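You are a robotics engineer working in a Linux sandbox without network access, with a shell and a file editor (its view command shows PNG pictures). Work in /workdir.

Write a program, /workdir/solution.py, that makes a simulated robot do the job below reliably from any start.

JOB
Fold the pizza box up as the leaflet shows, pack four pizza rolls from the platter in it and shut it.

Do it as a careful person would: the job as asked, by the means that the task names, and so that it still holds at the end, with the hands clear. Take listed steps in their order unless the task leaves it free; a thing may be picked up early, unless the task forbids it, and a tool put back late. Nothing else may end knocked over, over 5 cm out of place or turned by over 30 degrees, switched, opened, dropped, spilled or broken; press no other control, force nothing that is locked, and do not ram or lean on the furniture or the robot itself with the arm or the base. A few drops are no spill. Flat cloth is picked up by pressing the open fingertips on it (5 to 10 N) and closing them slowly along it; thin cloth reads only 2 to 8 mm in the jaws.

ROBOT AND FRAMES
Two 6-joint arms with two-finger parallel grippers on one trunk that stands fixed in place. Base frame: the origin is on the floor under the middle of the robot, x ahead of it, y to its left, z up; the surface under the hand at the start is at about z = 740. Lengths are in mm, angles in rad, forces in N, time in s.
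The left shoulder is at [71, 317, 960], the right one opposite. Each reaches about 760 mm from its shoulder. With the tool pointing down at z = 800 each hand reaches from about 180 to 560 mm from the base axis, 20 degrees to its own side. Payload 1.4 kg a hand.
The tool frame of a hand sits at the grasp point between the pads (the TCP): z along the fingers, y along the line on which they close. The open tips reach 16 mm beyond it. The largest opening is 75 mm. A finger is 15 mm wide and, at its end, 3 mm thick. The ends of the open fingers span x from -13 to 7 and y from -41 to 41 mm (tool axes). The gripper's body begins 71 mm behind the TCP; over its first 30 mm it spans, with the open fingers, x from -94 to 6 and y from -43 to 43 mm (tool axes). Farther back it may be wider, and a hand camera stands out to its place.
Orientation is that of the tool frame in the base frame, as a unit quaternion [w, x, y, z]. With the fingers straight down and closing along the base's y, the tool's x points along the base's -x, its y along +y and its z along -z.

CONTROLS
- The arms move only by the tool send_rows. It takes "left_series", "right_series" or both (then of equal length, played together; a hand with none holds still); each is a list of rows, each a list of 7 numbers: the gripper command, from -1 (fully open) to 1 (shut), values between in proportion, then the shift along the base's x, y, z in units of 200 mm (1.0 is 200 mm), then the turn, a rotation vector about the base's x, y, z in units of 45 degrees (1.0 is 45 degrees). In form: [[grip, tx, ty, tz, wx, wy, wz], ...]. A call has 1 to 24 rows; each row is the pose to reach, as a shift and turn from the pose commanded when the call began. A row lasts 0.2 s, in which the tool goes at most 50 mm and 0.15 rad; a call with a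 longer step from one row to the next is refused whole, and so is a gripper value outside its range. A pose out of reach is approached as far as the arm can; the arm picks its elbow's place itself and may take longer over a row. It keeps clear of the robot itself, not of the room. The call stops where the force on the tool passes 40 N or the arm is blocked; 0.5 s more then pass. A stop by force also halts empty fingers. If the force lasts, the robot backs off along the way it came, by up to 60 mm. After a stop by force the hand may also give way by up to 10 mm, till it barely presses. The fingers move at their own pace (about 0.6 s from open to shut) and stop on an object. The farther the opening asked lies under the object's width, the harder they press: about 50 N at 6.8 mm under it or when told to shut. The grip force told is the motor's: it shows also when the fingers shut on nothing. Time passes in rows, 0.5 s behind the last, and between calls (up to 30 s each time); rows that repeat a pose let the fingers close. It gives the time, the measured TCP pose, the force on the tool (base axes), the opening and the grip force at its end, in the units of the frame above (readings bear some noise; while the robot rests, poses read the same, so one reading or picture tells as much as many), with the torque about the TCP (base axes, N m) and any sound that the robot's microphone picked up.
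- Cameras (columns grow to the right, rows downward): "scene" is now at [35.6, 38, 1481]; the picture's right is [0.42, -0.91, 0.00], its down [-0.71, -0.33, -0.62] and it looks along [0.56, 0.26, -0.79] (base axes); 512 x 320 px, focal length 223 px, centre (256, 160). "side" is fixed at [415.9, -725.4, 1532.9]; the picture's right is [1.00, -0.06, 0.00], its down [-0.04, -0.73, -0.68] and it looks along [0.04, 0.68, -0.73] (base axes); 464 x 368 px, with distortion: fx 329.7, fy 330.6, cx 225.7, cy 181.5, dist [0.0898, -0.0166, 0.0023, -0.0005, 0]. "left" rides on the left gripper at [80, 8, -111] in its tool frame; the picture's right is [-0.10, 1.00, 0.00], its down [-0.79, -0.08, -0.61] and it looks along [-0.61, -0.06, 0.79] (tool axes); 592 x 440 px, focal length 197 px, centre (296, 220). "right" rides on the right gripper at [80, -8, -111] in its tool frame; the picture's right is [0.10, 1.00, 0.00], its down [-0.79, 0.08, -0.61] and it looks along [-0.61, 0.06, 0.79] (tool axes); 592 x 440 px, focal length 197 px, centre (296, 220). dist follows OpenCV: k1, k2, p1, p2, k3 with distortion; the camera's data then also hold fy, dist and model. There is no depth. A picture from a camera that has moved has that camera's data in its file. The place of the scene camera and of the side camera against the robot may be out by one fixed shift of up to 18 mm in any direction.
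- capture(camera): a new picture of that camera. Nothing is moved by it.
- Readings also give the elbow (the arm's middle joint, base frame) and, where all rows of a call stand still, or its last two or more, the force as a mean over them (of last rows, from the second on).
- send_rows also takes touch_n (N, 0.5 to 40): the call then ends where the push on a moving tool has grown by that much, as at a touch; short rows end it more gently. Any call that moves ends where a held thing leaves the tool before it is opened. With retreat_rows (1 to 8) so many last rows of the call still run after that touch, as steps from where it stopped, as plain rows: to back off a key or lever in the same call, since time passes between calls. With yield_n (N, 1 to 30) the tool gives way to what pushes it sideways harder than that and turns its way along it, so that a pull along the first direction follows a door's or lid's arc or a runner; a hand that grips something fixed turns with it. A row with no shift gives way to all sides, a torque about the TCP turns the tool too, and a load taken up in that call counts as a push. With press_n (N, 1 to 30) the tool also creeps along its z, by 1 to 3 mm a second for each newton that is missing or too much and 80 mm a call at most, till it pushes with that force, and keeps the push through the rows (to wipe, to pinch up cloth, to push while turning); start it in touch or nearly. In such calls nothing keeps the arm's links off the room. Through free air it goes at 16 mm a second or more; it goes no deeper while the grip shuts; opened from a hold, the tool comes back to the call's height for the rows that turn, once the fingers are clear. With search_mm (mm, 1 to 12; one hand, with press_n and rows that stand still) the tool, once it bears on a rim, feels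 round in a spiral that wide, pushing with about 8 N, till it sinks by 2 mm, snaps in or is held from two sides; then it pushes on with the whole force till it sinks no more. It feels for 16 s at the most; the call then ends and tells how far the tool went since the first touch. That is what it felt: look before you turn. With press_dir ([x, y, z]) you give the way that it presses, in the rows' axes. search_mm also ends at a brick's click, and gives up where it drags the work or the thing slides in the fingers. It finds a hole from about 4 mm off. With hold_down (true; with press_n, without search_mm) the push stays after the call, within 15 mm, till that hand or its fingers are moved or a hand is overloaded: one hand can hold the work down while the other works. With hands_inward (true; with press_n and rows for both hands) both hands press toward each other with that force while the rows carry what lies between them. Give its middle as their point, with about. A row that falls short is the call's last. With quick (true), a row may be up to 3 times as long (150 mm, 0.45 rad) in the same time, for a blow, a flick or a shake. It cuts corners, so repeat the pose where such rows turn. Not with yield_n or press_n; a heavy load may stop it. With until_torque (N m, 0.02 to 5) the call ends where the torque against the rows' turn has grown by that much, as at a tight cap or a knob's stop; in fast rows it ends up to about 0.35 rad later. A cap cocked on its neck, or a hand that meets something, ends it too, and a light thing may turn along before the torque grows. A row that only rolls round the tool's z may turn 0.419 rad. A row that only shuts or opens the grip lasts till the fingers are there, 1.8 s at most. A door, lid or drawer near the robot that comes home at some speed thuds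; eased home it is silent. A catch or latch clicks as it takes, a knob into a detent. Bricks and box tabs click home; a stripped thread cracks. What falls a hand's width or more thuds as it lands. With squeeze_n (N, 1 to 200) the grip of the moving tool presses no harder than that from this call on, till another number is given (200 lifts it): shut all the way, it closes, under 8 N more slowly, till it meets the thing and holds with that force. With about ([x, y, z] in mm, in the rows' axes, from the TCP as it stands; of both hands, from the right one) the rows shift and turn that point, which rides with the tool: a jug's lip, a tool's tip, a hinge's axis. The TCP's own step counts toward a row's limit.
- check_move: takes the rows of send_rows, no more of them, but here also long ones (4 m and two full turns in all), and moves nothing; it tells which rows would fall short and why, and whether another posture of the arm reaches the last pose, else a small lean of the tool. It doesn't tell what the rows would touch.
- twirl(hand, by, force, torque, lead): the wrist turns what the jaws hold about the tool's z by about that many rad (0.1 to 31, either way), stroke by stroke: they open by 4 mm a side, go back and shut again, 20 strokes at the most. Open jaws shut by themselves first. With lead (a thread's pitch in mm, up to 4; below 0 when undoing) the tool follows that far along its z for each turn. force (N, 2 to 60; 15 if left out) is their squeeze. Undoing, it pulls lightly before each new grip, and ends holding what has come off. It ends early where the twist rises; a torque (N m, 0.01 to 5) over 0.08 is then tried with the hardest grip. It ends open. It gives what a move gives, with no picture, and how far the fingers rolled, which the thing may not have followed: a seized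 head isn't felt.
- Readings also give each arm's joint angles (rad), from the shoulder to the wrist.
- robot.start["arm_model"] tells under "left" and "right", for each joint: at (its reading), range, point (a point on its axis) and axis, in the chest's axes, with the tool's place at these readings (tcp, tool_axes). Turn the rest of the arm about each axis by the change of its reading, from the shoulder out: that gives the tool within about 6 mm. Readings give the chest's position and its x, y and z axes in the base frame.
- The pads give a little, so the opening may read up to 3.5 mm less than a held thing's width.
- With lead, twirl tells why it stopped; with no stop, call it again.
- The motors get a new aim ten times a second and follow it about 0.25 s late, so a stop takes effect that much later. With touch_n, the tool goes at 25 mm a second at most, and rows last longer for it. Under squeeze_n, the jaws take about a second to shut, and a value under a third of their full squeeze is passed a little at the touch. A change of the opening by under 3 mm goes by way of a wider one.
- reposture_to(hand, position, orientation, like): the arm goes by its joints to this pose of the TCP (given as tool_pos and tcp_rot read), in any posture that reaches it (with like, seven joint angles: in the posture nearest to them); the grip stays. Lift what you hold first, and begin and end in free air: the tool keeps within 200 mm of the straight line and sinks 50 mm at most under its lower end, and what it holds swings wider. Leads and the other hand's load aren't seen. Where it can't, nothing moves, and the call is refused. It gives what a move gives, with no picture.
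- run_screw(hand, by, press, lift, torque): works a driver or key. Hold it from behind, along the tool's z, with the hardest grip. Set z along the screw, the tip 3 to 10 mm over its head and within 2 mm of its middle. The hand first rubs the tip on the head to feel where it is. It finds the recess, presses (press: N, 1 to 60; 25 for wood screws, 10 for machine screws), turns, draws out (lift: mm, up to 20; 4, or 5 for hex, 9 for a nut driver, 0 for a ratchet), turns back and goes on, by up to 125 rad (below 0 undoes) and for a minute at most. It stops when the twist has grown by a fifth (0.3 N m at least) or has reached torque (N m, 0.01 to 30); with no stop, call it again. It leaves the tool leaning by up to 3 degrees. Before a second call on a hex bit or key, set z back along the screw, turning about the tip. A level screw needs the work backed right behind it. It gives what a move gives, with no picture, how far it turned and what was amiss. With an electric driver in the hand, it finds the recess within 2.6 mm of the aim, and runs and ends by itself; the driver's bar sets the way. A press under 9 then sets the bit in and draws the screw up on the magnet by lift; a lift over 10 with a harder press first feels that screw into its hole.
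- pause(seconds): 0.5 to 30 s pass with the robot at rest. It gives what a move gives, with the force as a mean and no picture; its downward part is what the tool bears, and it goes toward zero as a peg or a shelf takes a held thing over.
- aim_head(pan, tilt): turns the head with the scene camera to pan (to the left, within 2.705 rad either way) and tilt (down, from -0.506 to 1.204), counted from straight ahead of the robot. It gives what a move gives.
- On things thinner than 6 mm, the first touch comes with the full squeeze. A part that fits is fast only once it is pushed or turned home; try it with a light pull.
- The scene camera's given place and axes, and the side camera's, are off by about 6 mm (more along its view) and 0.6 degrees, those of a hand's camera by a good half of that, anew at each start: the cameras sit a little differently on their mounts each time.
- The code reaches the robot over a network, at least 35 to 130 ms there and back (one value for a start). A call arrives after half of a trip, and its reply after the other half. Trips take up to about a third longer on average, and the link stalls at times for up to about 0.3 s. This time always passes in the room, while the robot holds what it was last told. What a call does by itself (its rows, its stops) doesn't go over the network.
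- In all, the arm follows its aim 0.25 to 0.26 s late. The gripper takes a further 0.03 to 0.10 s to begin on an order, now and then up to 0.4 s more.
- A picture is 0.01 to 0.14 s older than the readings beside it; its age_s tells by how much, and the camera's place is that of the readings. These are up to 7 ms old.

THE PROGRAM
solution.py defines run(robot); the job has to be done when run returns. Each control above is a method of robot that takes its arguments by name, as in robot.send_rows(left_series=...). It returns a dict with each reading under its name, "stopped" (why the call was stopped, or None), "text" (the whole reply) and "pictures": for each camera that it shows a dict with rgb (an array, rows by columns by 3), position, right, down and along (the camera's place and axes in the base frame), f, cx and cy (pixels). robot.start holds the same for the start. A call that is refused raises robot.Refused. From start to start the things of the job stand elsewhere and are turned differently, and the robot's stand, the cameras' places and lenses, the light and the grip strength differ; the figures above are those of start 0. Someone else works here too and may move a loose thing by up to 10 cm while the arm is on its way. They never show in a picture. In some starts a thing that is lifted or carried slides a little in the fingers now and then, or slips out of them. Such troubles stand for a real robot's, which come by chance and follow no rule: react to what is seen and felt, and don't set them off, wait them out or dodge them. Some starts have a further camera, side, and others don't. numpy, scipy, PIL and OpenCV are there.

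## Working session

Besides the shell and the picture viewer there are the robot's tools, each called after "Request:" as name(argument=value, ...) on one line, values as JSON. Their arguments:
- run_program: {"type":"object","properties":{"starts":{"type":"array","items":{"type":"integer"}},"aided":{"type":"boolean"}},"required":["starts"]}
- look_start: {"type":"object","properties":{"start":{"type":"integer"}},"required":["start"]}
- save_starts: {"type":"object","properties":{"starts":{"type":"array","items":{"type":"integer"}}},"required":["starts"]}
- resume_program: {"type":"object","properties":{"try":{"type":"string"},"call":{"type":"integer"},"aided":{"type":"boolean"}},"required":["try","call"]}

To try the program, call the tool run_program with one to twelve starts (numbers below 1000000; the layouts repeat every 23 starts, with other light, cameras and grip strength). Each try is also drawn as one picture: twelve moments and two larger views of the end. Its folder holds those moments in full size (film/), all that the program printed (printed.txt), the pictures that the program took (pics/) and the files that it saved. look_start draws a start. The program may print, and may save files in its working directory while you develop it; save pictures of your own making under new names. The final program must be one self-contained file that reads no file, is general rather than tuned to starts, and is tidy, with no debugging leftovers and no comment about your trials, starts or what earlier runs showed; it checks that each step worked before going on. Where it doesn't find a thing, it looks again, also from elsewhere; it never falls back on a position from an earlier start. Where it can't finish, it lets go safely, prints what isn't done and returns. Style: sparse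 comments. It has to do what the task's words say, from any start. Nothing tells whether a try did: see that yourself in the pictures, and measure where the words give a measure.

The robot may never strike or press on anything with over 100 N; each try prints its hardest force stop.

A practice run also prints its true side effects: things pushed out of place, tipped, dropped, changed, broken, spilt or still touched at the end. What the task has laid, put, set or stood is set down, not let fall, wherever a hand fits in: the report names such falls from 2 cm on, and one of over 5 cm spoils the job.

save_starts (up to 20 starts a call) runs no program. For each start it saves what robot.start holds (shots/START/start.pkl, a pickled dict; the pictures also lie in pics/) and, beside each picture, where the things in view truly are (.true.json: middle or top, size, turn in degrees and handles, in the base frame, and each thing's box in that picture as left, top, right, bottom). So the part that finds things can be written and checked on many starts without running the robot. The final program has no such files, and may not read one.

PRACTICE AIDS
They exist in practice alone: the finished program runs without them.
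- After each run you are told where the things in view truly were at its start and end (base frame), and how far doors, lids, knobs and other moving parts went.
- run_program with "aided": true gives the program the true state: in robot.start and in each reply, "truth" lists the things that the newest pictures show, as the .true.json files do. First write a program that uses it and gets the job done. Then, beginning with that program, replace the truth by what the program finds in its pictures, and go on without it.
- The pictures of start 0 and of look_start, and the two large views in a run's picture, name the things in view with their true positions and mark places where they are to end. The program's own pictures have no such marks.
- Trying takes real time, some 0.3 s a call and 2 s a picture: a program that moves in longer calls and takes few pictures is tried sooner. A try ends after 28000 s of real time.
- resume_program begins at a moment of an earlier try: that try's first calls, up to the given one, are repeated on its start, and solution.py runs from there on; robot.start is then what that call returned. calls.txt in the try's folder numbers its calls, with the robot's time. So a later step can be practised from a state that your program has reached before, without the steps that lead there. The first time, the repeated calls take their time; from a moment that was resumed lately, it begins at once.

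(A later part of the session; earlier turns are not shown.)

View /workdir/tmp/m1.png

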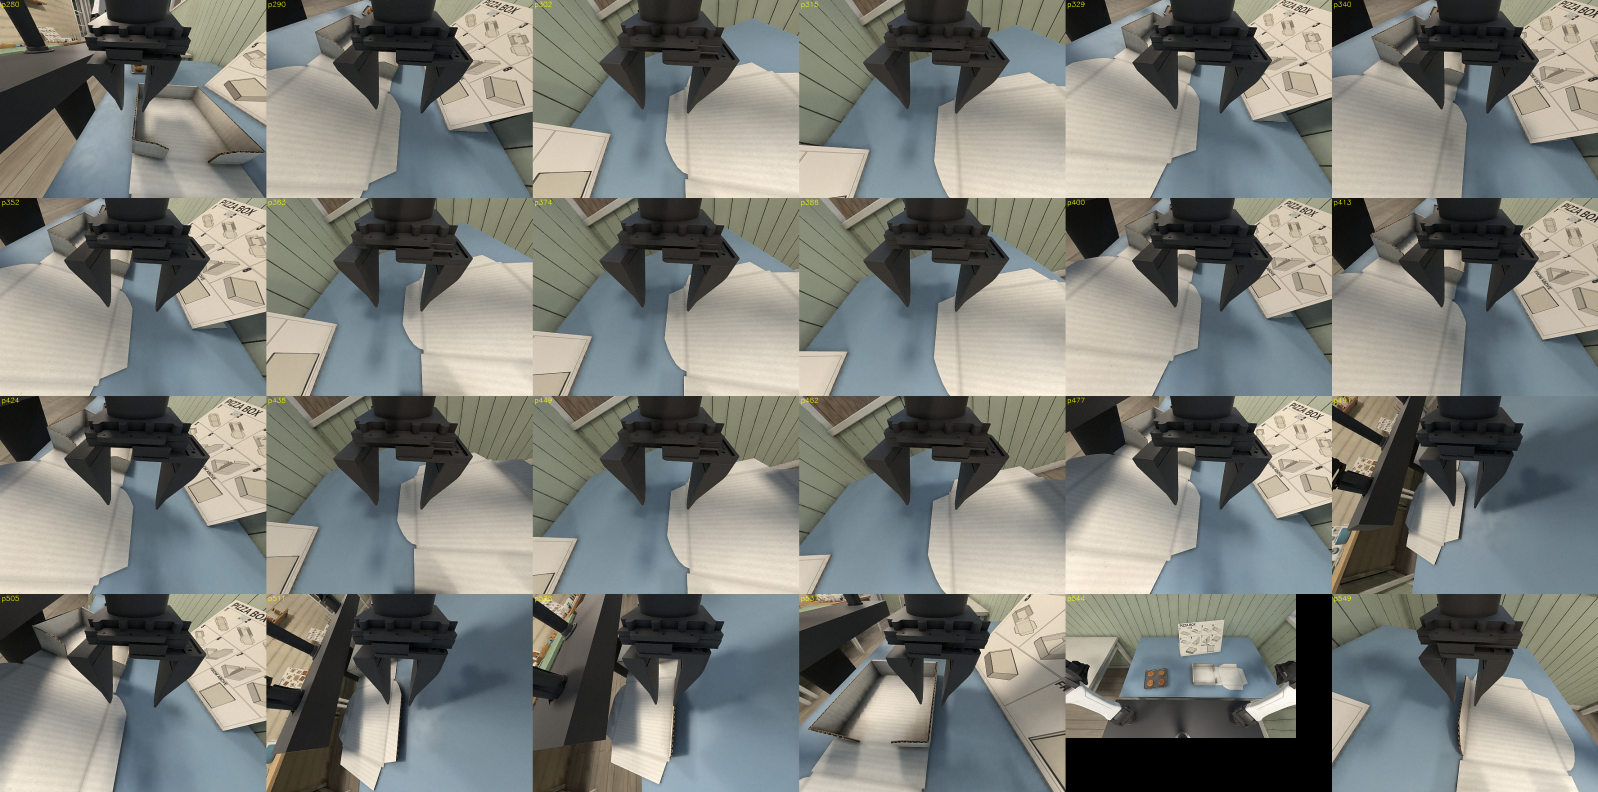

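View /workdir/tmp/m2.png

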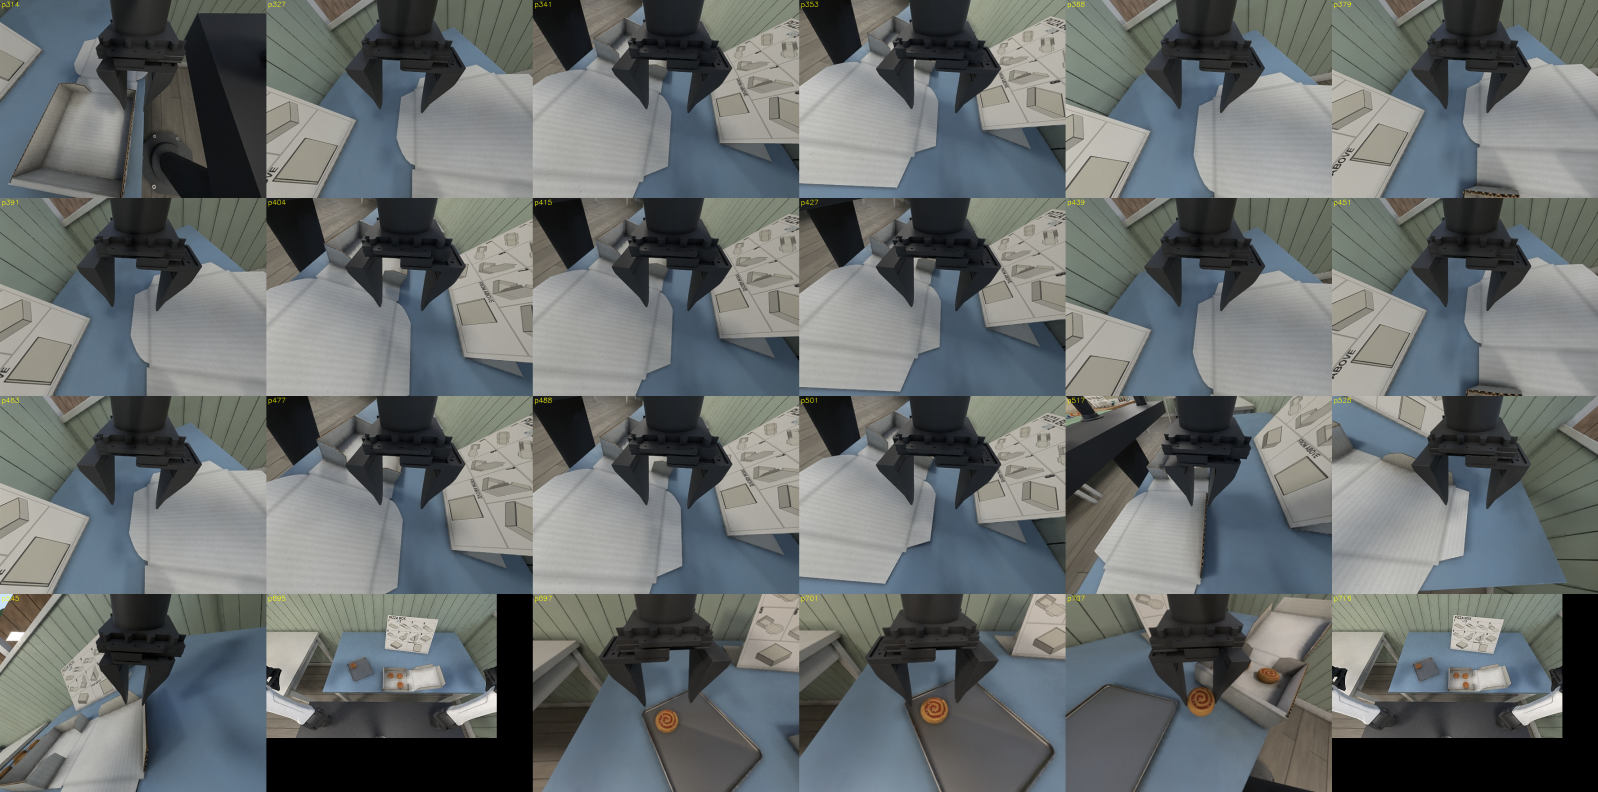

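Request:
run_program(starts=[128,129,130,131,132,133,134,135,136,137,138,139])

```text
start 128: the program ran to its end; ended at 825 s after 540 calls; force stops 1, the hardest at 40 N; side effects: none; picture: runs/086_start128/film.png
truly, at the start (base frame, mm): pizza box middle [450.0, -240.0, 741.0], turned 159.0 degrees; pizza roll middle [552.0, 173.0, 754.0], turned -51.0 degrees; pizza box inside top [449.0, -242.0, 743.0], turned 159.0 degrees; pizza roll middle [626.0, 232.0, 754.0], turned 109.0 degrees; pizza roll middle [606.0, 106.0, 754.0], turned 29.0 degrees; pizza roll middle [680.0, 165.0, 754.0], turned -171.0 degrees; pizza box right side middle [341.0, -199.0, 741.0], turned to 0.0 degrees (shut 90.0, open 0.0); pizza box right front ear middle [385.0, -85.0, 741.0], turned to -0.0 degrees (shut 90.0, open 0.0); pizza box right back ear middle [299.0, -312.0, 741.0], turned to 0.0 degrees (shut 90.0, open 0.0); pizza box front wall middle [493.0, -127.0, 741.0], turned to -0.0 degrees (shut 90.0, open 0.0); pizza box wall top middle [502.0, -102.0, 741.0], turned to -0.0 degrees (shut 90.0, open 0.0); pizza box back wall middle [407.0, -353.0, 741.0], turned to -0.0 degrees (shut 90.0, open 0.0); pizza box inner wall middle [512.0, -77.0, 741.0], turned to 0.0 degrees (shut 90.0, open 0.0); pizza box right lid wing middle [265.0, -426.0, 741.0], turned to 0.0 degrees (shut 90.0, open 0.0); pizza box left side middle [558.0, -281.0, 741.0], turned to 0.0 degrees (shut 90.0, open 0.0); pizza box left front ear middle [601.0, -167.0, 741.0], turned to -0.0 degrees (shut 90.0, open 0.0)
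truly, at the end (base frame, mm): pizza box middle [392.0, -99.0, 741.0], turned 177.0 degrees; pizza roll middle [427.0, -132.0, 753.0], turned -17.0 degrees; pizza box inside top [392.0, -101.0, 743.0], turned 177.0 degrees; pizza roll middle [353.0, -130.0, 753.0], turned -51.0 degrees; pizza roll middle [432.0, -47.0, 753.0], turned 98.0 degrees; pizza roll middle [352.0, -57.0, 753.0], turned 109.0 degrees
truly, parts that move: pizza box right side turns from 90 (shut) to 0 (open) degrees: 0 at the start, 0 to 136.1 on the way, 90.7 at the end; pizza box right front ear turns from 90 (shut) to 0 (open) degrees: -0 at the start, -2.4 to 161.6 on the way, 89.6 at the end; pizza box right back ear turns from 90 (shut) to 0 (open) degrees: 0 at the start, -2.4 to 159.5 on the way, 89.5 at the end; pizza box front wall turns from 90 (shut) to 0 (open) degrees: -0 at the start, -2 to 91.3 on the way, 89.6 at the end; pizza box wall top turns from 90 (shut) to 0 (open) degrees: -0 at the start, -0.1 to 98.3 on the way, 81.2 at the end; pizza box back wall turns from 90 (shut) to 0 (open) degrees: -0 at the start, -1.8 to 90.5 on the way, 88.4 at the end; pizza box inner wall turns from 90 (shut) to 0 (open) degrees: 0 at the start, -0.1 to 110.3 on the way, 99 at the end; pizza box right lid wing turns from 90 (shut) to 0 (open) degrees: 0 at the start, 0 to 160.1 on the way, 95.1 at the end
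All done.

start 129: the program ran to its end; ended at 856 s after 553 calls; force stops 0; side effects: none; picture: runs/086_start129/film.png
truly, at the start (base frame, mm): pizza box middle [479.0, -61.0, 741.0], turned 171.0 degrees; pizza roll middle [419.0, 268.0, 754.0], turned -14.0 degrees; pizza box inside top [479.0, -62.0, 743.0], turned 171.0 degrees; pizza roll middle [513.0, 261.0, 754.0], turned 146.0 degrees; pizza roll middle [426.0, 354.0, 754.0], turned -94.0 degrees; pizza roll middle [519.0, 347.0, 754.0], turned 66.0 degrees; pizza box right side middle [365.0, -42.0, 741.0], turned to 0.0 degrees (shut 90.0, open 0.0); pizza box right front ear middle [384.0, 79.0, 741.0], turned to -0.0 degrees (shut 90.0, open 0.0); pizza box right back ear middle [346.0, -161.0, 741.0], turned to 0.0 degrees (shut 90.0, open 0.0); pizza box front wall middle [498.0, 59.0, 741.0], turned to -0.0 degrees (shut 90.0, open 0.0); pizza box wall top middle [502.0, 86.0, 741.0], turned to -0.0 degrees (shut 90.0, open 0.0); platter middle [469.0, 308.0, 745.0], turned -94.0 degrees; pizza box inner wall middle [507.0, 112.0, 741.0], turned to 0.0 degrees (shut 90.0, open 0.0); pizza box back wall middle [460.0, -180.0, 741.0], turned to -0.0 degrees (shut 90.0, open 0.0); pizza box right lid wing middle [336.0, -280.0, 741.0], turned to 0.0 degrees (shut 90.0, open 0.0); pizza box left side middle [593.0, -79.0, 741.0], turned to 0.0 degrees (shut 90.0, open 0.0)
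truly, at the end (base frame, mm): pizza box middle [357.0, -104.0, 741.0], turned -179.0 degrees; pizza roll middle [392.0, -136.0, 753.0], turned -60.0 degrees; pizza box inside top [357.0, -106.0, 743.0], turned -179.0 degrees; pizza roll middle [321.0, -140.0, 753.0], turned 159.0 degrees; pizza roll middle [394.0, -61.0, 753.0], turned -140.0 degrees; pizza roll middle [321.0, -63.0, 753.0], turned 81.0 degrees; pizza box right back ear middle [293.0, -198.0, 766.0], turned to 90.7 degrees (shut 90.0, open 0.0)
truly, parts that move: pizza box right side turns from 90 (shut) to 0 (open) degrees: 0 at the start, 0 to 136 on the way, 89.5 at the end; pizza box right front ear turns from 90 (shut) to 0 (open) degrees: -0 at the start, -2.2 to 161.3 on the way, 89.6 at the end; pizza box right back ear turns from 90 (shut) to 0 (open) degrees: 0 at the start, -2.4 to 161.3 on the way, 90.7 at the end; pizza box front wall turns from 90 (shut) to 0 (open) degrees: -0 at the start, -1.7 to 90.7 on the way, 89.5 at the end; pizza box wall top turns from 90 (shut) to 0 (open) degrees: -0 at the start, -0 to 97.4 on the way, 80 at the end; pizza box inner wall turns from 90 (shut) to 0 (open) degrees: 0 at the start, 0 to 110.7 on the way, 99 at the end; pizza box back wall turns from 90 (shut) to 0 (open) degrees: -0 at the start, -1.2 to 88.3 on the way, 88.3 at the end; pizza box right lid wing turns from 90 (shut) to 0 (open) degrees: 0 at the start, 0 to 155.9 on the way, 92.4 at the end
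All done.

start 130: the program ran to its end; ended at 869 s after 564 calls; force stops 1, the hardest at 40 N; side effects: none; picture: runs/086_start130/film.png
truly, at the start (base frame, mm): pizza box middle [359.0, -200.0, 741.0], turned -159.0 degrees; pizza roll middle [415.0, 156.0, 754.0], turned -90.0 degrees; pizza box inside top [359.0, -202.0, 743.0], turned -159.0 degrees; pizza roll middle [385.0, 237.0, 754.0], turned -10.0 degrees; pizza roll middle [503.0, 188.0, 754.0], turned 110.0 degrees; pizza roll middle [473.0, 269.0, 754.0], turned -170.0 degrees; pizza box front wall middle [315.0, -88.0, 741.0], turned to -0.0 degrees (shut 90.0, open 0.0); pizza box wall top middle [305.0, -63.0, 741.0], turned to -0.0 degrees (shut 90.0, open 0.0); pizza box inner wall middle [295.0, -37.0, 741.0], turned to 0.0 degrees (shut 90.0, open 0.0); pizza box left front ear middle [422.0, -44.0, 741.0], turned to -0.0 degrees (shut 90.0, open 0.0); platter middle [444.0, 213.0, 745.0], turned 110.0 degrees; pizza box right front ear middle [207.0, -129.0, 741.0], turned to -0.0 degrees (shut 90.0, open 0.0); pizza box left side middle [467.0, -158.0, 741.0], turned to 0.0 degrees (shut 90.0, open 0.0); pizza box right side middle [251.0, -243.0, 741.0], turned to 0.0 degrees (shut 90.0, open 0.0); pizza box back wall middle [403.0, -313.0, 741.0], turned to -0.0 degrees (shut 90.0, open 0.0); pizza box left back ear middle [510.0, -270.0, 741.0], turned to 0.0 degrees (shut 90.0, open 0.0)
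truly, at the end (base frame, mm): pizza box middle [373.0, -111.0, 741.0], turned -180.0 degrees; pizza roll middle [408.0, -147.0, 753.0], turned -121.0 degrees; pizza box inside top [373.0, -113.0, 743.0], turned -180.0 degrees; pizza roll middle [331.0, -146.0, 753.0], turned 138.0 degrees; pizza roll middle [409.0, -69.0, 753.0], turned -85.0 degrees; pizza roll middle [337.0, -68.0, 753.0], turned 100.0 degrees; pizza box right back ear middle [309.0, -205.0, 766.0], turned to 89.5 degrees (shut 90.0, open 0.0)
truly, parts that move: pizza box front wall turns from 90 (shut) to 0 (open) degrees: -0 at the start, -1.6 to 90.8 on the way, 89.5 at the end; pizza box wall top turns from 90 (shut) to 0 (open) degrees: -0 at the start, -0.1 to 97 on the way, 81.4 at the end; pizza box inner wall turns from 90 (shut) to 0 (open) degrees: 0 at the start, -0.1 to 109.2 on the way, 97.7 at the end; pizza box left front ear turns from 90 (shut) to 0 (open) degrees: -0 at the start, -4.9 to 161.3 on the way, 89.6 at the end; pizza box right front ear turns from 90 (shut) to 0 (open) degrees: -0 at the start, -2.2 to 160.7 on the way, 89.6 at the end; pizza box left side turns from 90 (shut) to 0 (open) degrees: 0 at the start, 0 to 137.9 on the way, 89.4 at the end; pizza box right side turns from 90 (shut) to 0 (open) degrees: 0 at the start, 0 to 136 on the way, 89.4 at the end; pizza box back wall turns from 90 (shut) to 0 (open) degrees: -0 at the start, -1.3 to 90.5 on the way, 89.4 at the end
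All done.

start 131: the program ran to its end; ended at 902 s after 586 calls; force stops 0; side effects: none; picture: runs/086_start131/film.png
truly, at the start (base frame, mm): pizza box middle [450.0, -257.0, 741.0], turned -169.0 degrees; pizza roll middle [366.0, 204.0, 754.0], turned -19.0 degrees; pizza box inside top [450.0, -259.0, 743.0], turned -169.0 degrees; pizza roll middle [383.0, 119.0, 754.0], turned -99.0 degrees; pizza roll middle [475.0, 138.0, 754.0], turned 101.0 degrees; pizza roll middle [458.0, 222.0, 754.0], turned -179.0 degrees; pizza box right front ear middle [313.0, -159.0, 741.0], turned to -0.0 degrees (shut 90.0, open 0.0); pizza box inner wall middle [417.0, -85.0, 741.0], turned to 0.0 degrees (shut 90.0, open 0.0); pizza box wall top middle [422.0, -112.0, 741.0], turned to -0.0 degrees (shut 90.0, open 0.0); pizza box front wall middle [427.0, -139.0, 741.0], turned to -0.0 degrees (shut 90.0, open 0.0); pizza box right side middle [336.0, -279.0, 741.0], turned to 0.0 degrees (shut 90.0, open 0.0); pizza box left front ear middle [540.0, -115.0, 741.0], turned to -0.0 degrees (shut 90.0, open 0.0); platter middle [420.0, 171.0, 745.0], turned 101.0 degrees; pizza box right back ear middle [359.0, -397.0, 741.0], turned to 0.0 degrees (shut 90.0, open 0.0); pizza box left side middle [563.0, -236.0, 741.0], turned to 0.0 degrees (shut 90.0, open 0.0); pizza box back wall middle [473.0, -376.0, 741.0], turned to -0.0 degrees (shut 90.0, open 0.0)
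truly, at the end (base frame, mm): pizza box middle [369.0, -112.0, 741.0], turned 178.0 degrees; pizza roll middle [402.0, -145.0, 753.0], turned -114.0 degrees; pizza box inside top [369.0, -114.0, 743.0], turned 178.0 degrees; pizza roll middle [322.0, -144.0, 753.0], turned 101.0 degrees; pizza roll middle [407.0, -77.0, 753.0], turned -108.0 degrees; pizza roll middle [332.0, -71.0, 753.0], turned 153.0 degrees; pizza box right back ear middle [301.0, -204.0, 766.0], turned to 89.4 degrees (shut 90.0, open 0.0)
truly, parts that move: pizza box right front ear turns from 90 (shut) to 0 (open) degrees: -0 at the start, -3.3 to 160.9 on the way, 89.6 at the end; pizza box inner wall turns from 90 (shut) to 0 (open) degrees: 0 at the start, 0 to 111.5 on the way, 96.8 at the end; pizza box wall top turns from 90 (shut) to 0 (open) degrees: -0 at the start, -0.1 to 97.4 on the way, 82.3 at the end; pizza box front wall turns from 90 (shut) to 0 (open) degrees: -0 at the start, -2.1 to 90.7 on the way, 89.5 at the end; pizza box right side turns from 90 (shut) to 0 (open) degrees: 0 at the start, 0 to 136.8 on the way, 89.6 at the end; pizza box left front ear turns from 90 (shut) to 0 (open) degrees: -0 at the start, -13.1 to 160.7 on the way, 89.6 at the end; pizza box right back ear turns from 90 (shut) to 0 (open) degrees: 0 at the start, -3.4 to 161.1 on the way, 89.4 at the end; pizza box left side turns from 90 (shut) to 0 (open) degrees: 0 at the start, 0 to 142.3 on the way, 89.6 at the end
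All done.

start 132: the program ran to its end; ended at 985 s after 639 calls; force stops 0; side effects: none; picture: runs/086_start132/film.png
truly, at the start (base frame, mm): pizza box middle [504.0, -207.0, 741.0], turned 154.0 degrees; pizza roll middle [493.0, 79.0, 754.0], turned 104.0 degrees; pizza box inside top [504.0, -209.0, 743.0], turned 154.0 degrees; pizza roll middle [555.0, 140.0, 754.0], turned 24.0 degrees; pizza roll middle [427.0, 147.0, 754.0], turned -56.0 degrees; pizza roll middle [489.0, 207.0, 754.0], turned -136.0 degrees; pizza box right side middle [400.0, -156.0, 741.0], turned to 0.0 degrees (shut 90.0, open 0.0); platter middle [491.0, 143.0, 745.0], turned -136.0 degrees; pizza box right back ear middle [348.0, -264.0, 741.0], turned to 0.0 degrees (shut 90.0, open 0.0); pizza box right front ear middle [455.0, -46.0, 741.0], turned to -0.0 degrees (shut 90.0, open 0.0); pizza box back wall middle [451.0, -316.0, 741.0], turned to -0.0 degrees (shut 90.0, open 0.0); pizza box front wall middle [558.0, -99.0, 741.0], turned to -0.0 degrees (shut 90.0, open 0.0); pizza box right lid wing middle [304.0, -375.0, 741.0], turned to 0.0 degrees (shut 90.0, open 0.0); pizza box wall top middle [570.0, -74.0, 741.0], turned to -0.0 degrees (shut 90.0, open 0.0); pizza box inner wall middle [582.0, -50.0, 741.0], turned to 0.0 degrees (shut 90.0, open 0.0); pizza box lid middle [400.0, -419.0, 741.0], turned to 0.0 degrees (shut 90.0, open 0.0)
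truly, at the end (base frame, mm): pizza box middle [375.0, -80.0, 741.0], turned 180.0 degrees; pizza roll middle [407.0, -110.0, 753.0], turned 57.0 degrees; pizza box inside top [375.0, -82.0, 743.0], turned 180.0 degrees; pizza roll middle [324.0, -113.0, 753.0], turned -103.0 degrees; pizza roll middle [408.0, -42.0, 753.0], turned 22.0 degrees; pizza roll middle [335.0, -44.0, 753.0], turned -138.0 degrees
truly, parts that move: pizza box right side turns from 90 (shut) to 0 (open) degrees: 0 at the start, 0 to 135.7 on the way, 89.2 at the end; pizza box right back ear turns from 90 (shut) to 0 (open) degrees: 0 at the start, -1.8 to 161.2 on the way, 119.1 at the end; pizza box right front ear turns from 90 (shut) to 0 (open) degrees: -0 at the start, -1.8 to 161.1 on the way, 89.6 at the end; pizza box back wall turns from 90 (shut) to 0 (open) degrees: -0 at the start, -0.7 to 77 on the way, 77 at the end; pizza box front wall turns from 90 (shut) to 0 (open) degrees: -0 at the start, -1.9 to 90.9 on the way, 89.5 at the end; pizza box right lid wing turns from 90 (shut) to 0 (open) degrees: 0 at the start, 0 to 155.9 on the way, 85.2 at the end; pizza box wall top turns from 90 (shut) to 0 (open) degrees: -0 at the start, -0.1 to 98.3 on the way, 82.7 at the end; pizza box inner wall turns from 90 (shut) to 0 (open) degrees: 0 at the start, 0 to 109 on the way, 96.4 at the end
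While trying to shut the lid: the lid does not stay shut.
While trying to shut the lid: the lid jams.
While trying to shut the lid: the box is not to be seen.
While trying to shut the lid: the box is not to be seen.
While trying to shut the lid: the box is not to be seen.
Not done: shut the lid.

start 133: the program ran to its end; ended at 815 s after 527 calls; force stops 1, the hardest at 40 N; side effects: none; picture: runs/086_start133/film.png
truly, at the start (base frame, mm): pizza box middle [503.0, -91.0, 741.0], turned 166.0 degrees; pizza roll middle [556.0, 337.0, 754.0], turned -138.0 degrees; pizza box inside top [503.0, -93.0, 743.0], turned 166.0 degrees; pizza roll middle [498.0, 263.0, 754.0], turned 22.0 degrees; pizza roll middle [566.0, 210.0, 754.0], turned -58.0 degrees; pizza roll middle [624.0, 284.0, 754.0], turned 142.0 degrees; pizza box right side middle [391.0, -64.0, 741.0], turned to 0.0 degrees (shut 90.0, open 0.0); pizza box right back ear middle [362.0, -181.0, 741.0], turned to 0.0 degrees (shut 90.0, open 0.0); pizza box right front ear middle [420.0, 55.0, 741.0], turned to -0.0 degrees (shut 90.0, open 0.0); pizza box back wall middle [474.0, -209.0, 741.0], turned to -0.0 degrees (shut 90.0, open 0.0); pizza box right lid wing middle [343.0, -299.0, 741.0], turned to 0.0 degrees (shut 90.0, open 0.0); platter middle [561.0, 274.0, 745.0], turned 142.0 degrees; pizza box front wall middle [532.0, 26.0, 741.0], turned to -0.0 degrees (shut 90.0, open 0.0); pizza box wall top middle [539.0, 52.0, 741.0], turned to -0.0 degrees (shut 90.0, open 0.0); pizza box lid middle [447.0, -321.0, 741.0], turned to 0.0 degrees (shut 90.0, open 0.0); pizza box inner wall middle [545.0, 79.0, 741.0], turned to 0.0 degrees (shut 90.0, open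 0.0)
truly, at the end (base frame, mm): pizza box middle [382.0, -98.0, 741.0], turned 180.0 degrees; pizza roll middle [414.0, -134.0, 753.0], turned -72.0 degrees; pizza box inside top [382.0, -100.0, 743.0], turned 180.0 degrees; pizza roll middle [336.0, -133.0, 753.0], turned 23.0 degrees; pizza roll middle [418.0, -61.0, 753.0], turned 127.0 degrees; pizza roll middle [344.0, -63.0, 753.0], turned -138.0 degrees
truly, parts that move: pizza box right side turns from 90 (shut) to 0 (open) degrees: 0 at the start, 0 to 135.4 on the way, 89.5 at the end; pizza box right back ear turns from 90 (shut) to 0 (open) degrees: 0 at the start, -1.4 to 160.7 on the way, 89.4 at the end; pizza box right front ear turns from 90 (shut) to 0 (open) degrees: -0 at the start, -1.5 to 162 on the way, 89.6 at the end; pizza box back wall turns from 90 (shut) to 0 (open) degrees: -0 at the start, -1.8 to 88.1 on the way, 88.1 at the end; pizza box right lid wing turns from 90 (shut) to 0 (open) degrees: 0 at the start, 0 to 158.3 on the way, 93.7 at the end; pizza box front wall turns from 90 (shut) to 0 (open) degrees: -0 at the start, -1.1 to 91.3 on the way, 89.5 at the end; pizza box wall top turns from 90 (shut) to 0 (open) degrees: -0 at the start, -0.1 to 97.2 on the way, 80 at the end; pizza box lid turns from 90 (shut) to 0 (open) degrees: 0 at the start, -1.4 to 93.9 on the way, 93.9 at the end
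All done.

start 134: the program ran to its end; ended at 1099 s after 687 calls; force stops 1, the hardest at 40 N; side effects: none; picture: runs/086_start134/film.png
truly, at the start (base frame, mm): pizza box middle [418.0, -198.0, 741.0], turned -147.0 degrees; pizza roll middle [524.0, 163.0, 754.0], turned 146.0 degrees; pizza box inside top [419.0, -200.0, 743.0], turned -147.0 degrees; pizza roll middle [453.0, 211.0, 754.0], turned -134.0 degrees; pizza roll middle [400.0, 132.0, 754.0], turned 26.0 degrees; pizza roll middle [472.0, 85.0, 754.0], turned -54.0 degrees; pizza box inner wall middle [323.0, -52.0, 741.0], turned to 0.0 degrees (shut 90.0, open 0.0); pizza box wall top middle [338.0, -74.0, 741.0], turned to -0.0 degrees (shut 90.0, open 0.0); pizza box right front ear middle [255.0, -159.0, 741.0], turned to -0.0 degrees (shut 90.0, open 0.0); pizza box front wall middle [352.0, -97.0, 741.0], turned to -0.0 degrees (shut 90.0, open 0.0); pizza box left front ear middle [448.0, -33.0, 741.0], turned to -0.0 degrees (shut 90.0, open 0.0); pizza box right side middle [321.0, -261.0, 741.0], turned to 0.0 degrees (shut 90.0, open 0.0); pizza box left side middle [515.0, -135.0, 741.0], turned to 0.0 degrees (shut 90.0, open 0.0); platter middle [462.0, 148.0, 745.0], turned 146.0 degrees; pizza box right back ear middle [387.0, -362.0, 741.0], turned to 0.0 degrees (shut 90.0, open 0.0); pizza box back wall middle [484.0, -300.0, 741.0], turned to -0.0 degrees (shut 90.0, open 0.0)
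truly, at the end (base frame, mm): pizza box middle [362.0, -91.0, 741.0], turned -169.0 degrees; pizza roll middle [403.0, -112.0, 753.0], turned -87.0 degrees; pizza box inside top [362.0, -93.0, 743.0], turned -169.0 degrees; pizza roll middle [332.0, -135.0, 753.0], turned 36.0 degrees; pizza roll middle [390.0, -32.0, 753.0], turned 129.0 degrees; pizza roll middle [316.0, -57.0, 753.0], turned -107.0 degrees; pizza box right lid wing middle [307.0, -260.0, 868.0], turned to 93.4 degrees (shut 90.0, open 0.0); pizza box lid flap middle [401.0, -289.0, 957.0], turned to 53.1 degrees (shut 90.0, open 0.0); pizza box lid middle [395.0, -259.0, 857.0], turned to 20.7 degrees (shut 90.0, open 0.0)
truly, parts that move: pizza box inner wall turns from 90 (shut) to 0 (open) degrees: 0 at the start, 0 to 110.5 on the way, 98.6 at the end; pizza box wall top turns from 90 (shut) to 0 (open) degrees: -0 at the start, -0.1 to 97.4 on the way, 80.4 at the end; pizza box right front ear turns from 90 (shut) to 0 (open) degrees: -0 at the start, -14.3 to 154.2 on the way, 89.6 at the end; pizza box front wall turns from 90 (shut) to 0 (open) degrees: -0 at the start, -0.6 to 90.6 on the way, 89.5 at the end; pizza box left front ear turns from 90 (shut) to 0 (open) degrees: -0 at the start, -10.3 to 161.1 on the way, 90 at the end; pizza box right side turns from 90 (shut) to 0 (open) degrees: 0 at the start, 0 to 141.4 on the way, 88.8 at the end; pizza box left side turns from 90 (shut) to 0 (open) degrees: 0 at the start, 0 to 141 on the way, 88.5 at the end; pizza box right back ear turns from 90 (shut) to 0 (open) degrees: 0 at the start, -14.3 to 161 on the way, 90.4 at the end
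While trying to shut the lid: the lid jams.
While trying to shut the lid: the lid jams.
While trying to shut the lid: the lid jams.
While trying to shut the lid: the lid jams.
While trying to shut the lid: the lid jams.
Not done: shut the lid.

start 135: the program ran to its end; ended at 890 s after 585 calls; force stops 0; side effects: none; picture: runs/086_start135/film.png
truly, at the start (base frame, mm): pizza box middle [447.0, -263.0, 741.0], turned -165.0 degrees; pizza roll middle [465.0, 74.0, 754.0], turned 94.0 degrees; pizza box inside top [447.0, -265.0, 743.0], turned -165.0 degrees; pizza roll middle [537.0, 122.0, 754.0], turned 14.0 degrees; pizza roll middle [485.0, 200.0, 754.0], turned -146.0 degrees; pizza roll middle [413.0, 152.0, 754.0], turned -66.0 degrees; pizza box right front ear middle [303.0, -176.0, 741.0], turned to -0.0 degrees (shut 90.0, open 0.0); pizza box front wall middle [415.0, -147.0, 741.0], turned to -0.0 degrees (shut 90.0, open 0.0); pizza box wall top middle [408.0, -120.0, 741.0], turned to -0.0 degrees (shut 90.0, open 0.0); pizza box inner wall middle [400.0, -94.0, 741.0], turned to 0.0 degrees (shut 90.0, open 0.0); pizza box right side middle [335.0, -294.0, 741.0], turned to 0.0 degrees (shut 90.0, open 0.0); pizza box left front ear middle [526.0, -114.0, 741.0], turned to -0.0 degrees (shut 90.0, open 0.0); pizza box left side middle [558.0, -232.0, 741.0], turned to 0.0 degrees (shut 90.0, open 0.0); pizza box right back ear middle [367.0, -410.0, 741.0], turned to 0.0 degrees (shut 90.0, open 0.0); pizza box back wall middle [479.0, -380.0, 741.0], turned to -0.0 degrees (shut 90.0, open 0.0); pizza box left back ear middle [590.0, -348.0, 741.0], turned to 0.0 degrees (shut 90.0, open 0.0)
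truly, at the end (base frame, mm): pizza box middle [354.0, -120.0, 741.0], turned 177.0 degrees; pizza roll middle [413.0, -156.0, 753.0], turned 105.0 degrees; pizza box inside top [353.0, -122.0, 743.0], turned 177.0 degrees; pizza roll middle [309.0, -151.0, 753.0], turned -170.0 degrees; pizza roll middle [392.0, -78.0, 753.0], turned 16.0 degrees; pizza roll middle [315.0, -77.0, 753.0], turned -158.0 degrees; pizza box right back ear middle [285.0, -210.0, 766.0], turned to 89.4 degrees (shut 90.0, open 0.0)
truly, parts that move: pizza box right front ear turns from 90 (shut) to 0 (open) degrees: -0 at the start, -11.9 to 161.3 on the way, 89.6 at the end; pizza box front wall turns from 90 (shut) to 0 (open) degrees: -0 at the start, -1.7 to 90.7 on the way, 89.5 at the end; pizza box wall top turns from 90 (shut) to 0 (open) degrees: -0 at the start, -0 to 97.6 on the way, 80.6 at the end; pizza box inner wall turns from 90 (shut) to 0 (open) degrees: 0 at the start, -0.1 to 109.4 on the way, 98.4 at the end; pizza box right side turns from 90 (shut) to 0 (open) degrees: 0 at the start, 0 to 140.2 on the way, 89.7 at the end; pizza box left front ear turns from 90 (shut) to 0 (open) degrees: -0 at the start, -11.3 to 161.3 on the way, 89.6 at the end; pizza box left side turns from 90 (shut) to 0 (open) degrees: 0 at the start, 0 to 141.4 on the way, 89.6 at the end; pizza box right back ear turns from 90 (shut) to 0 (open) degrees: 0 at the start, -11.9 to 161.3 on the way, 89.4 at the end
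All done.

start 136: the program ran to its end; ended at 869 s after 563 calls; force stops 0; side effects: none; picture: runs/086_start136/film.png
truly, at the start (base frame, mm): pizza box middle [479.0, -295.0, 741.0], turned -174.0 degrees; pizza roll middle [611.0, 99.0, 754.0], turned 51.0 degrees; pizza box inside top [480.0, -297.0, 743.0], turned -174.0 degrees; pizza roll middle [666.0, 165.0, 754.0], turned 131.0 degrees; pizza roll middle [538.0, 158.0, 754.0], turned -149.0 degrees; pizza roll middle [593.0, 225.0, 754.0], turned -69.0 degrees; pizza box right front ear middle [352.0, -185.0, 741.0], turned to -0.0 degrees (shut 90.0, open 0.0); pizza box right side middle [364.0, -306.0, 741.0], turned to 0.0 degrees (shut 90.0, open 0.0); pizza box front wall middle [468.0, -175.0, 741.0], turned to -0.0 degrees (shut 90.0, open 0.0); pizza box wall top middle [465.0, -148.0, 741.0], turned to -0.0 degrees (shut 90.0, open 0.0); pizza box inner wall middle [462.0, -121.0, 741.0], turned to 0.0 degrees (shut 90.0, open 0.0); pizza box right back ear middle [376.0, -426.0, 741.0], turned to 0.0 degrees (shut 90.0, open 0.0); pizza box left front ear middle [582.0, -162.0, 741.0], turned to -0.0 degrees (shut 90.0, open 0.0); pizza box left side middle [594.0, -284.0, 741.0], turned to 0.0 degrees (shut 90.0, open 0.0); pizza box back wall middle [491.0, -415.0, 741.0], turned to -0.0 degrees (shut 90.0, open 0.0); pizza box left back ear middle [606.0, -403.0, 741.0], turned to 0.0 degrees (shut 90.0, open 0.0)
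truly, at the end (base frame, mm): pizza box middle [378.0, -109.0, 741.0], turned -180.0 degrees; pizza roll middle [410.0, -139.0, 753.0], turned 165.0 degrees; pizza box inside top [378.0, -110.0, 743.0], turned -180.0 degrees; pizza roll middle [334.0, -143.0, 753.0], turned 9.0 degrees; pizza roll middle [413.0, -61.0, 753.0], turned 160.0 degrees; pizza roll middle [330.0, -68.0, 753.0], turned -55.0 degrees
truly, parts that move: pizza box right front ear turns from 90 (shut) to 0 (open) degrees: -0 at the start, -2.5 to 160.8 on the way, 89.6 at the end; pizza box right side turns from 90 (shut) to 0 (open) degrees: 0 at the start, 0 to 136.3 on the way, 89.5 at the end; pizza box front wall turns from 90 (shut) to 0 (open) degrees: -0 at the start, -1.8 to 91.2 on the way, 89.5 at the end; pizza box wall top turns from 90 (shut) to 0 (open) degrees: -0 at the start, -0.1 to 98.4 on the way, 80.1 at the end; pizza box inner wall turns from 90 (shut) to 0 (open) degrees: 0 at the start, 0 to 109.4 on the way, 98.9 at the end; pizza box right back ear turns from 90 (shut) to 0 (open) degrees: 0 at the start, -2.7 to 161.3 on the way, 90.5 at the end; pizza box left front ear turns from 90 (shut) to 0 (open) degrees: -0 at the start, -10.1 to 161.3 on the way, 89.6 at the end; pizza box left side turns from 90 (shut) to 0 (open) degrees: 0 at the start, 0 to 140.9 on the way, 89.5 at the end
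All done.

start 137: the program ran to its end; ended at 856 s after 572 calls; force stops 0; side effects: none; picture: runs/086_start137/film.png
truly, at the start (base frame, mm): pizza box middle [445.0, -63.0, 741.0], turned 179.0 degrees; pizza roll middle [505.0, 269.0, 754.0], turned 85.0 degrees; pizza box inside top [445.0, -65.0, 743.0], turned 179.0 degrees; pizza roll middle [583.0, 305.0, 754.0], turned 5.0 degrees; pizza roll middle [466.0, 355.0, 754.0], turned -75.0 degrees; pizza roll middle [544.0, 390.0, 754.0], turned -155.0 degrees; pizza box right side middle [329.0, -62.0, 741.0], turned to 0.0 degrees (shut 90.0, open 0.0); pizza box right front ear middle [331.0, 61.0, 741.0], turned to -0.0 degrees (shut 90.0, open 0.0); pizza box right back ear middle [328.0, -182.0, 741.0], turned to 0.0 degrees (shut 90.0, open 0.0); pizza box front wall middle [446.0, 58.0, 741.0], turned to -0.0 degrees (shut 90.0, open 0.0); pizza box back wall middle [443.0, -184.0, 741.0], turned to -0.0 degrees (shut 90.0, open 0.0); pizza box wall top middle [447.0, 85.0, 741.0], turned to -0.0 degrees (shut 90.0, open 0.0); pizza box inner wall middle [447.0, 112.0, 741.0], turned to 0.0 degrees (shut 90.0, open 0.0); pizza box right lid wing middle [336.0, -301.0, 741.0], turned to 0.0 degrees (shut 90.0, open 0.0); pizza box left side middle [561.0, -65.0, 741.0], turned to 0.0 degrees (shut 90.0, open 0.0); pizza box lid middle [442.0, -299.0, 741.0], turned to 0.0 degrees (shut 90.0, open 0.0)
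truly, at the end (base frame, mm): pizza box middle [382.0, -113.0, 741.0], turned 179.0 degrees; pizza roll middle [418.0, -145.0, 753.0], turned 24.0 degrees; pizza box inside top [382.0, -114.0, 743.0], turned 179.0 degrees; pizza roll middle [340.0, -147.0, 753.0], turned 50.0 degrees; pizza roll middle [415.0, -68.0, 753.0], turned -120.0 degrees; pizza roll middle [336.0, -70.0, 753.0], turned -140.0 degrees; pizza box right back ear middle [317.0, -205.0, 766.0], turned to 90.0 degrees (shut 90.0, open 0.0)
truly, parts that move: pizza box right side turns from 90 (shut) to 0 (open) degrees: 0 at the start, 0 to 135.3 on the way, 89.6 at the end; pizza box right front ear turns from 90 (shut) to 0 (open) degrees: -0 at the start, -1.3 to 161.1 on the way, 89.6 at the end; pizza box right back ear turns from 90 (shut) to 0 (open) degrees: 0 at the start, -1.3 to 161.5 on the way, 90 at the end; pizza box front wall turns from 90 (shut) to 0 (open) degrees: -0 at the start, -2.2 to 90.7 on the way, 89.5 at the end; pizza box back wall turns from 90 (shut) to 0 (open) degrees: -0 at the start, -0.8 to 87.8 on the way, 87.8 at the end; pizza box wall top turns from 90 (shut) to 0 (open) degrees: -0 at the start, -0.1 to 96.6 on the way, 79.8 at the end; pizza box inner wall turns from 90 (shut) to 0 (open) degrees: 0 at the start, 0 to 109.7 on the way, 99.2 at the end; pizza box right lid wing turns from 90 (shut) to 0 (open) degrees: 0 at the start, 0 to 155.4 on the way, 92 at the end
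All done.

start 138: the program ran to its end; ended at 857 s after 563 calls; force stops 0; side effects: none; picture: runs/086_start138/film.png
truly, at the start (base frame, mm): pizza box middle [451.0, -81.0, 741.0], turned -172.0 degrees; pizza roll middle [540.0, 298.0, 754.0], turned 57.0 degrees; pizza box inside top [451.0, -82.0, 743.0], turned -172.0 degrees; pizza roll middle [577.0, 384.0, 754.0], turned -143.0 degrees; pizza roll middle [461.0, 332.0, 754.0], turned -23.0 degrees; pizza roll middle [498.0, 418.0, 754.0], turned 137.0 degrees; pizza box right front ear middle [320.0, 26.0, 741.0], turned to -0.0 degrees (shut 90.0, open 0.0); pizza box right side middle [336.0, -96.0, 741.0], turned to 0.0 degrees (shut 90.0, open 0.0); pizza box front wall middle [435.0, 39.0, 741.0], turned to -0.0 degrees (shut 90.0, open 0.0); pizza box wall top middle [432.0, 66.0, 741.0], turned to -0.0 degrees (shut 90.0, open 0.0); pizza box right back ear middle [352.0, -215.0, 741.0], turned to 0.0 degrees (shut 90.0, open 0.0); pizza box inner wall middle [428.0, 93.0, 741.0], turned to 0.0 degrees (shut 90.0, open 0.0); pizza box back wall middle [467.0, -200.0, 741.0], turned to -0.0 degrees (shut 90.0, open 0.0); platter middle [519.0, 358.0, 745.0], turned -23.0 degrees; pizza box left front ear middle [550.0, 56.0, 741.0], turned to -0.0 degrees (shut 90.0, open 0.0); pizza box left side middle [566.0, -65.0, 741.0], turned to 0.0 degrees (shut 90.0, open 0.0)
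truly, at the end (base frame, mm): pizza box middle [382.0, -107.0, 741.0], turned -180.0 degrees; pizza roll middle [417.0, -140.0, 753.0], turned 27.0 degrees; pizza box inside top [382.0, -109.0, 743.0], turned -180.0 degrees; pizza roll middle [342.0, -143.0, 753.0], turned -37.0 degrees; pizza roll middle [416.0, -68.0, 753.0], turned -143.0 degrees; pizza roll middle [344.0, -67.0, 753.0], turned 152.0 degrees; platter middle [519.0, 358.0, 745.0], turned -23.0 degrees
truly, parts that move: pizza box right front ear turns from 90 (shut) to 0 (open) degrees: -0 at the start, -14 to 161.2 on the way, 89.6 at the end; pizza box right side turns from 90 (shut) to 0 (open) degrees: 0 at the start, 0 to 141.2 on the way, 89.6 at the end; pizza box front wall turns from 90 (shut) to 0 (open) degrees: -0 at the start, -1.4 to 90.9 on the way, 89.4 at the end; pizza box wall top turns from 90 (shut) to 0 (open) degrees: -0 at the start, -0.1 to 98 on the way, 82.9 at the end; pizza box right back ear turns from 90 (shut) to 0 (open) degrees: 0 at the start, -14 to 160.6 on the way, 89.5 at the end; pizza box inner wall turns from 90 (shut) to 0 (open) degrees: 0 at the start, 0 to 98.6 on the way, 96.2 at the end; pizza box back wall turns from 90 (shut) to 0 (open) degrees: -0 at the start, -1.2 to 88.1 on the way, 88.1 at the end; pizza box left front ear turns from 90 (shut) to 0 (open) degrees: -0 at the start, -11.3 to 161.2 on the way, 89.6 at the end
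All done.

start 139: the program ran to its end; ended at 804 s after 536 calls; force stops 0; side effects: none; picture: runs/086_start139/film.png
truly, at the start (base frame, mm): pizza box middle [354.0, -84.0, 741.0], turned -179.0 degrees; pizza roll middle [319.0, 268.0, 754.0], turned 167.0 degrees; pizza box inside top [354.0, -86.0, 743.0], turned -179.0 degrees; pizza roll middle [405.0, 278.0, 754.0], turned -113.0 degrees; pizza roll middle [331.0, 175.0, 754.0], turned 7.0 degrees; pizza roll middle [416.0, 185.0, 754.0], turned 87.0 degrees; pizza box right side middle [238.0, -86.0, 741.0], turned to 0.0 degrees (shut 90.0, open 0.0); platter middle [368.0, 226.0, 745.0], turned 7.0 degrees; pizza box right front ear middle [237.0, 37.0, 741.0], turned to -0.0 degrees (shut 90.0, open 0.0); pizza box front wall middle [352.0, 37.0, 741.0], turned to -0.0 degrees (shut 90.0, open 0.0); pizza box wall top middle [352.0, 64.0, 741.0], turned to -0.0 degrees (shut 90.0, open 0.0); pizza box inner wall middle [352.0, 91.0, 741.0], turned to 0.0 degrees (shut 90.0, open 0.0); pizza box right back ear middle [240.0, -206.0, 741.0], turned to 0.0 degrees (shut 90.0, open 0.0); pizza box back wall middle [355.0, -205.0, 741.0], turned to -0.0 degrees (shut 90.0, open 0.0); pizza box left side middle [469.0, -83.0, 741.0], turned to 0.0 degrees (shut 90.0, open 0.0); pizza box left front ear middle [468.0, 40.0, 741.0], turned to -0.0 degrees (shut 90.0, open 0.0)
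truly, at the end (base frame, mm): pizza box middle [391.0, -113.0, 741.0], turned 178.0 degrees; pizza roll middle [424.0, -145.0, 753.0], turned 21.0 degrees; pizza box inside top [391.0, -114.0, 743.0], turned 178.0 degrees; pizza roll middle [345.0, -143.0, 753.0], turned 41.0 degrees; pizza roll middle [422.0, -69.0, 753.0], turned -103.0 degrees; pizza roll middle [342.0, -73.0, 753.0], turned -129.0 degrees; pizza box right back ear middle [323.0, -204.0, 766.0], turned to 89.8 degrees (shut 90.0, open 0.0)
truly, parts that move: pizza box right side turns from 90 (shut) to 0 (open) degrees: 0 at the start, 0 to 136.6 on the way, 89.5 at the end; pizza box right front ear turns from 90 (shut) to 0 (open) degrees: -0 at the start, -3.1 to 161.1 on the way, 89.6 at the end; pizza box front wall turns from 90 (shut) to 0 (open) degrees: -0 at the start, -1.7 to 90.9 on the way, 89.5 at the end; pizza box wall top turns from 90 (shut) to 0 (open) degrees: -0 at the start, -0.1 to 97.7 on the way, 80.9 at the end; pizza box inner wall turns from 90 (shut) to 0 (open) degrees: 0 at the start, -0.1 to 107.6 on the way, 98.2 at the end; pizza box right back ear turns from 90 (shut) to 0 (open) degrees: 0 at the start, -3.3 to 161.9 on the way, 89.8 at the end; pizza box back wall turns from 90 (shut) to 0 (open) degrees: -0 at the start, -0.3 to 90.5 on the way, 88.2 at the end; pizza box left side turns from 90 (shut) to 0 (open) degrees: 0 at the start, 0 to 137.7 on the way, 89.5 at the end
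All done.
```

```bash
cd /workdir && for n in 132 134; do echo == $n; ls runs/086_start$n/pics | grep png | sed 's/.png//' | tail -48 | tr '\n' ' '; echo; ls runs/086_start$n/film | tr '\n' ' '; echo; done
```

```text
== 132
366_right 368_right 384_right 386_right 396_right 398_right 414_right 417_right 426_right 429_right 442_right 444_right 455_right 457_right 465_right 467_right 480_right 484_scene 486_left 490_left 496_left 507_scene 509_left 512_left 516_scene 518_left 521_left 527_left 538_scene 540_left 543_left 549_left 561_scene 563_left 566_left 572_left 585_scene 587_right 596_right 600_left 650_right 652_right 658_scene 661_right 666_left 685_scene 687_scene 689_scene 
00_0s.png 01_44s.png 02_80s.png 03_148s.png 04_214s.png 05_336s.png 06_462s.png 07_679s.png 08_735s.png 09_874s.png 10_972s.png 11_985s.png 
== 134
410_right 421_right 423_right 432_right 434_right 448_right 451_scene 453_left 456_left 462_left 474_scene 476_left 480_left 486_left 492_scene 494_left 497_left 503_left 514_scene 516_left 519_left 525_left 535_scene 537_left 540_left 546_left 556_scene 559_left 580_scene 582_right 584_right 593_right 598_left 617_scene 620_right 622_right 631_right 636_left 656_scene 658_right 660_right 670_right 675_left 696_scene 699_right 701_right 710_right 715_left 
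00_0s.png 01_27s.png 02_88s.png 03_128s.png 04_214s.png 05_301s.png 06_465s.png 07_646s.png 08_766s.png 09_881s.png 10_1021s.png 11_1099s.png 
```

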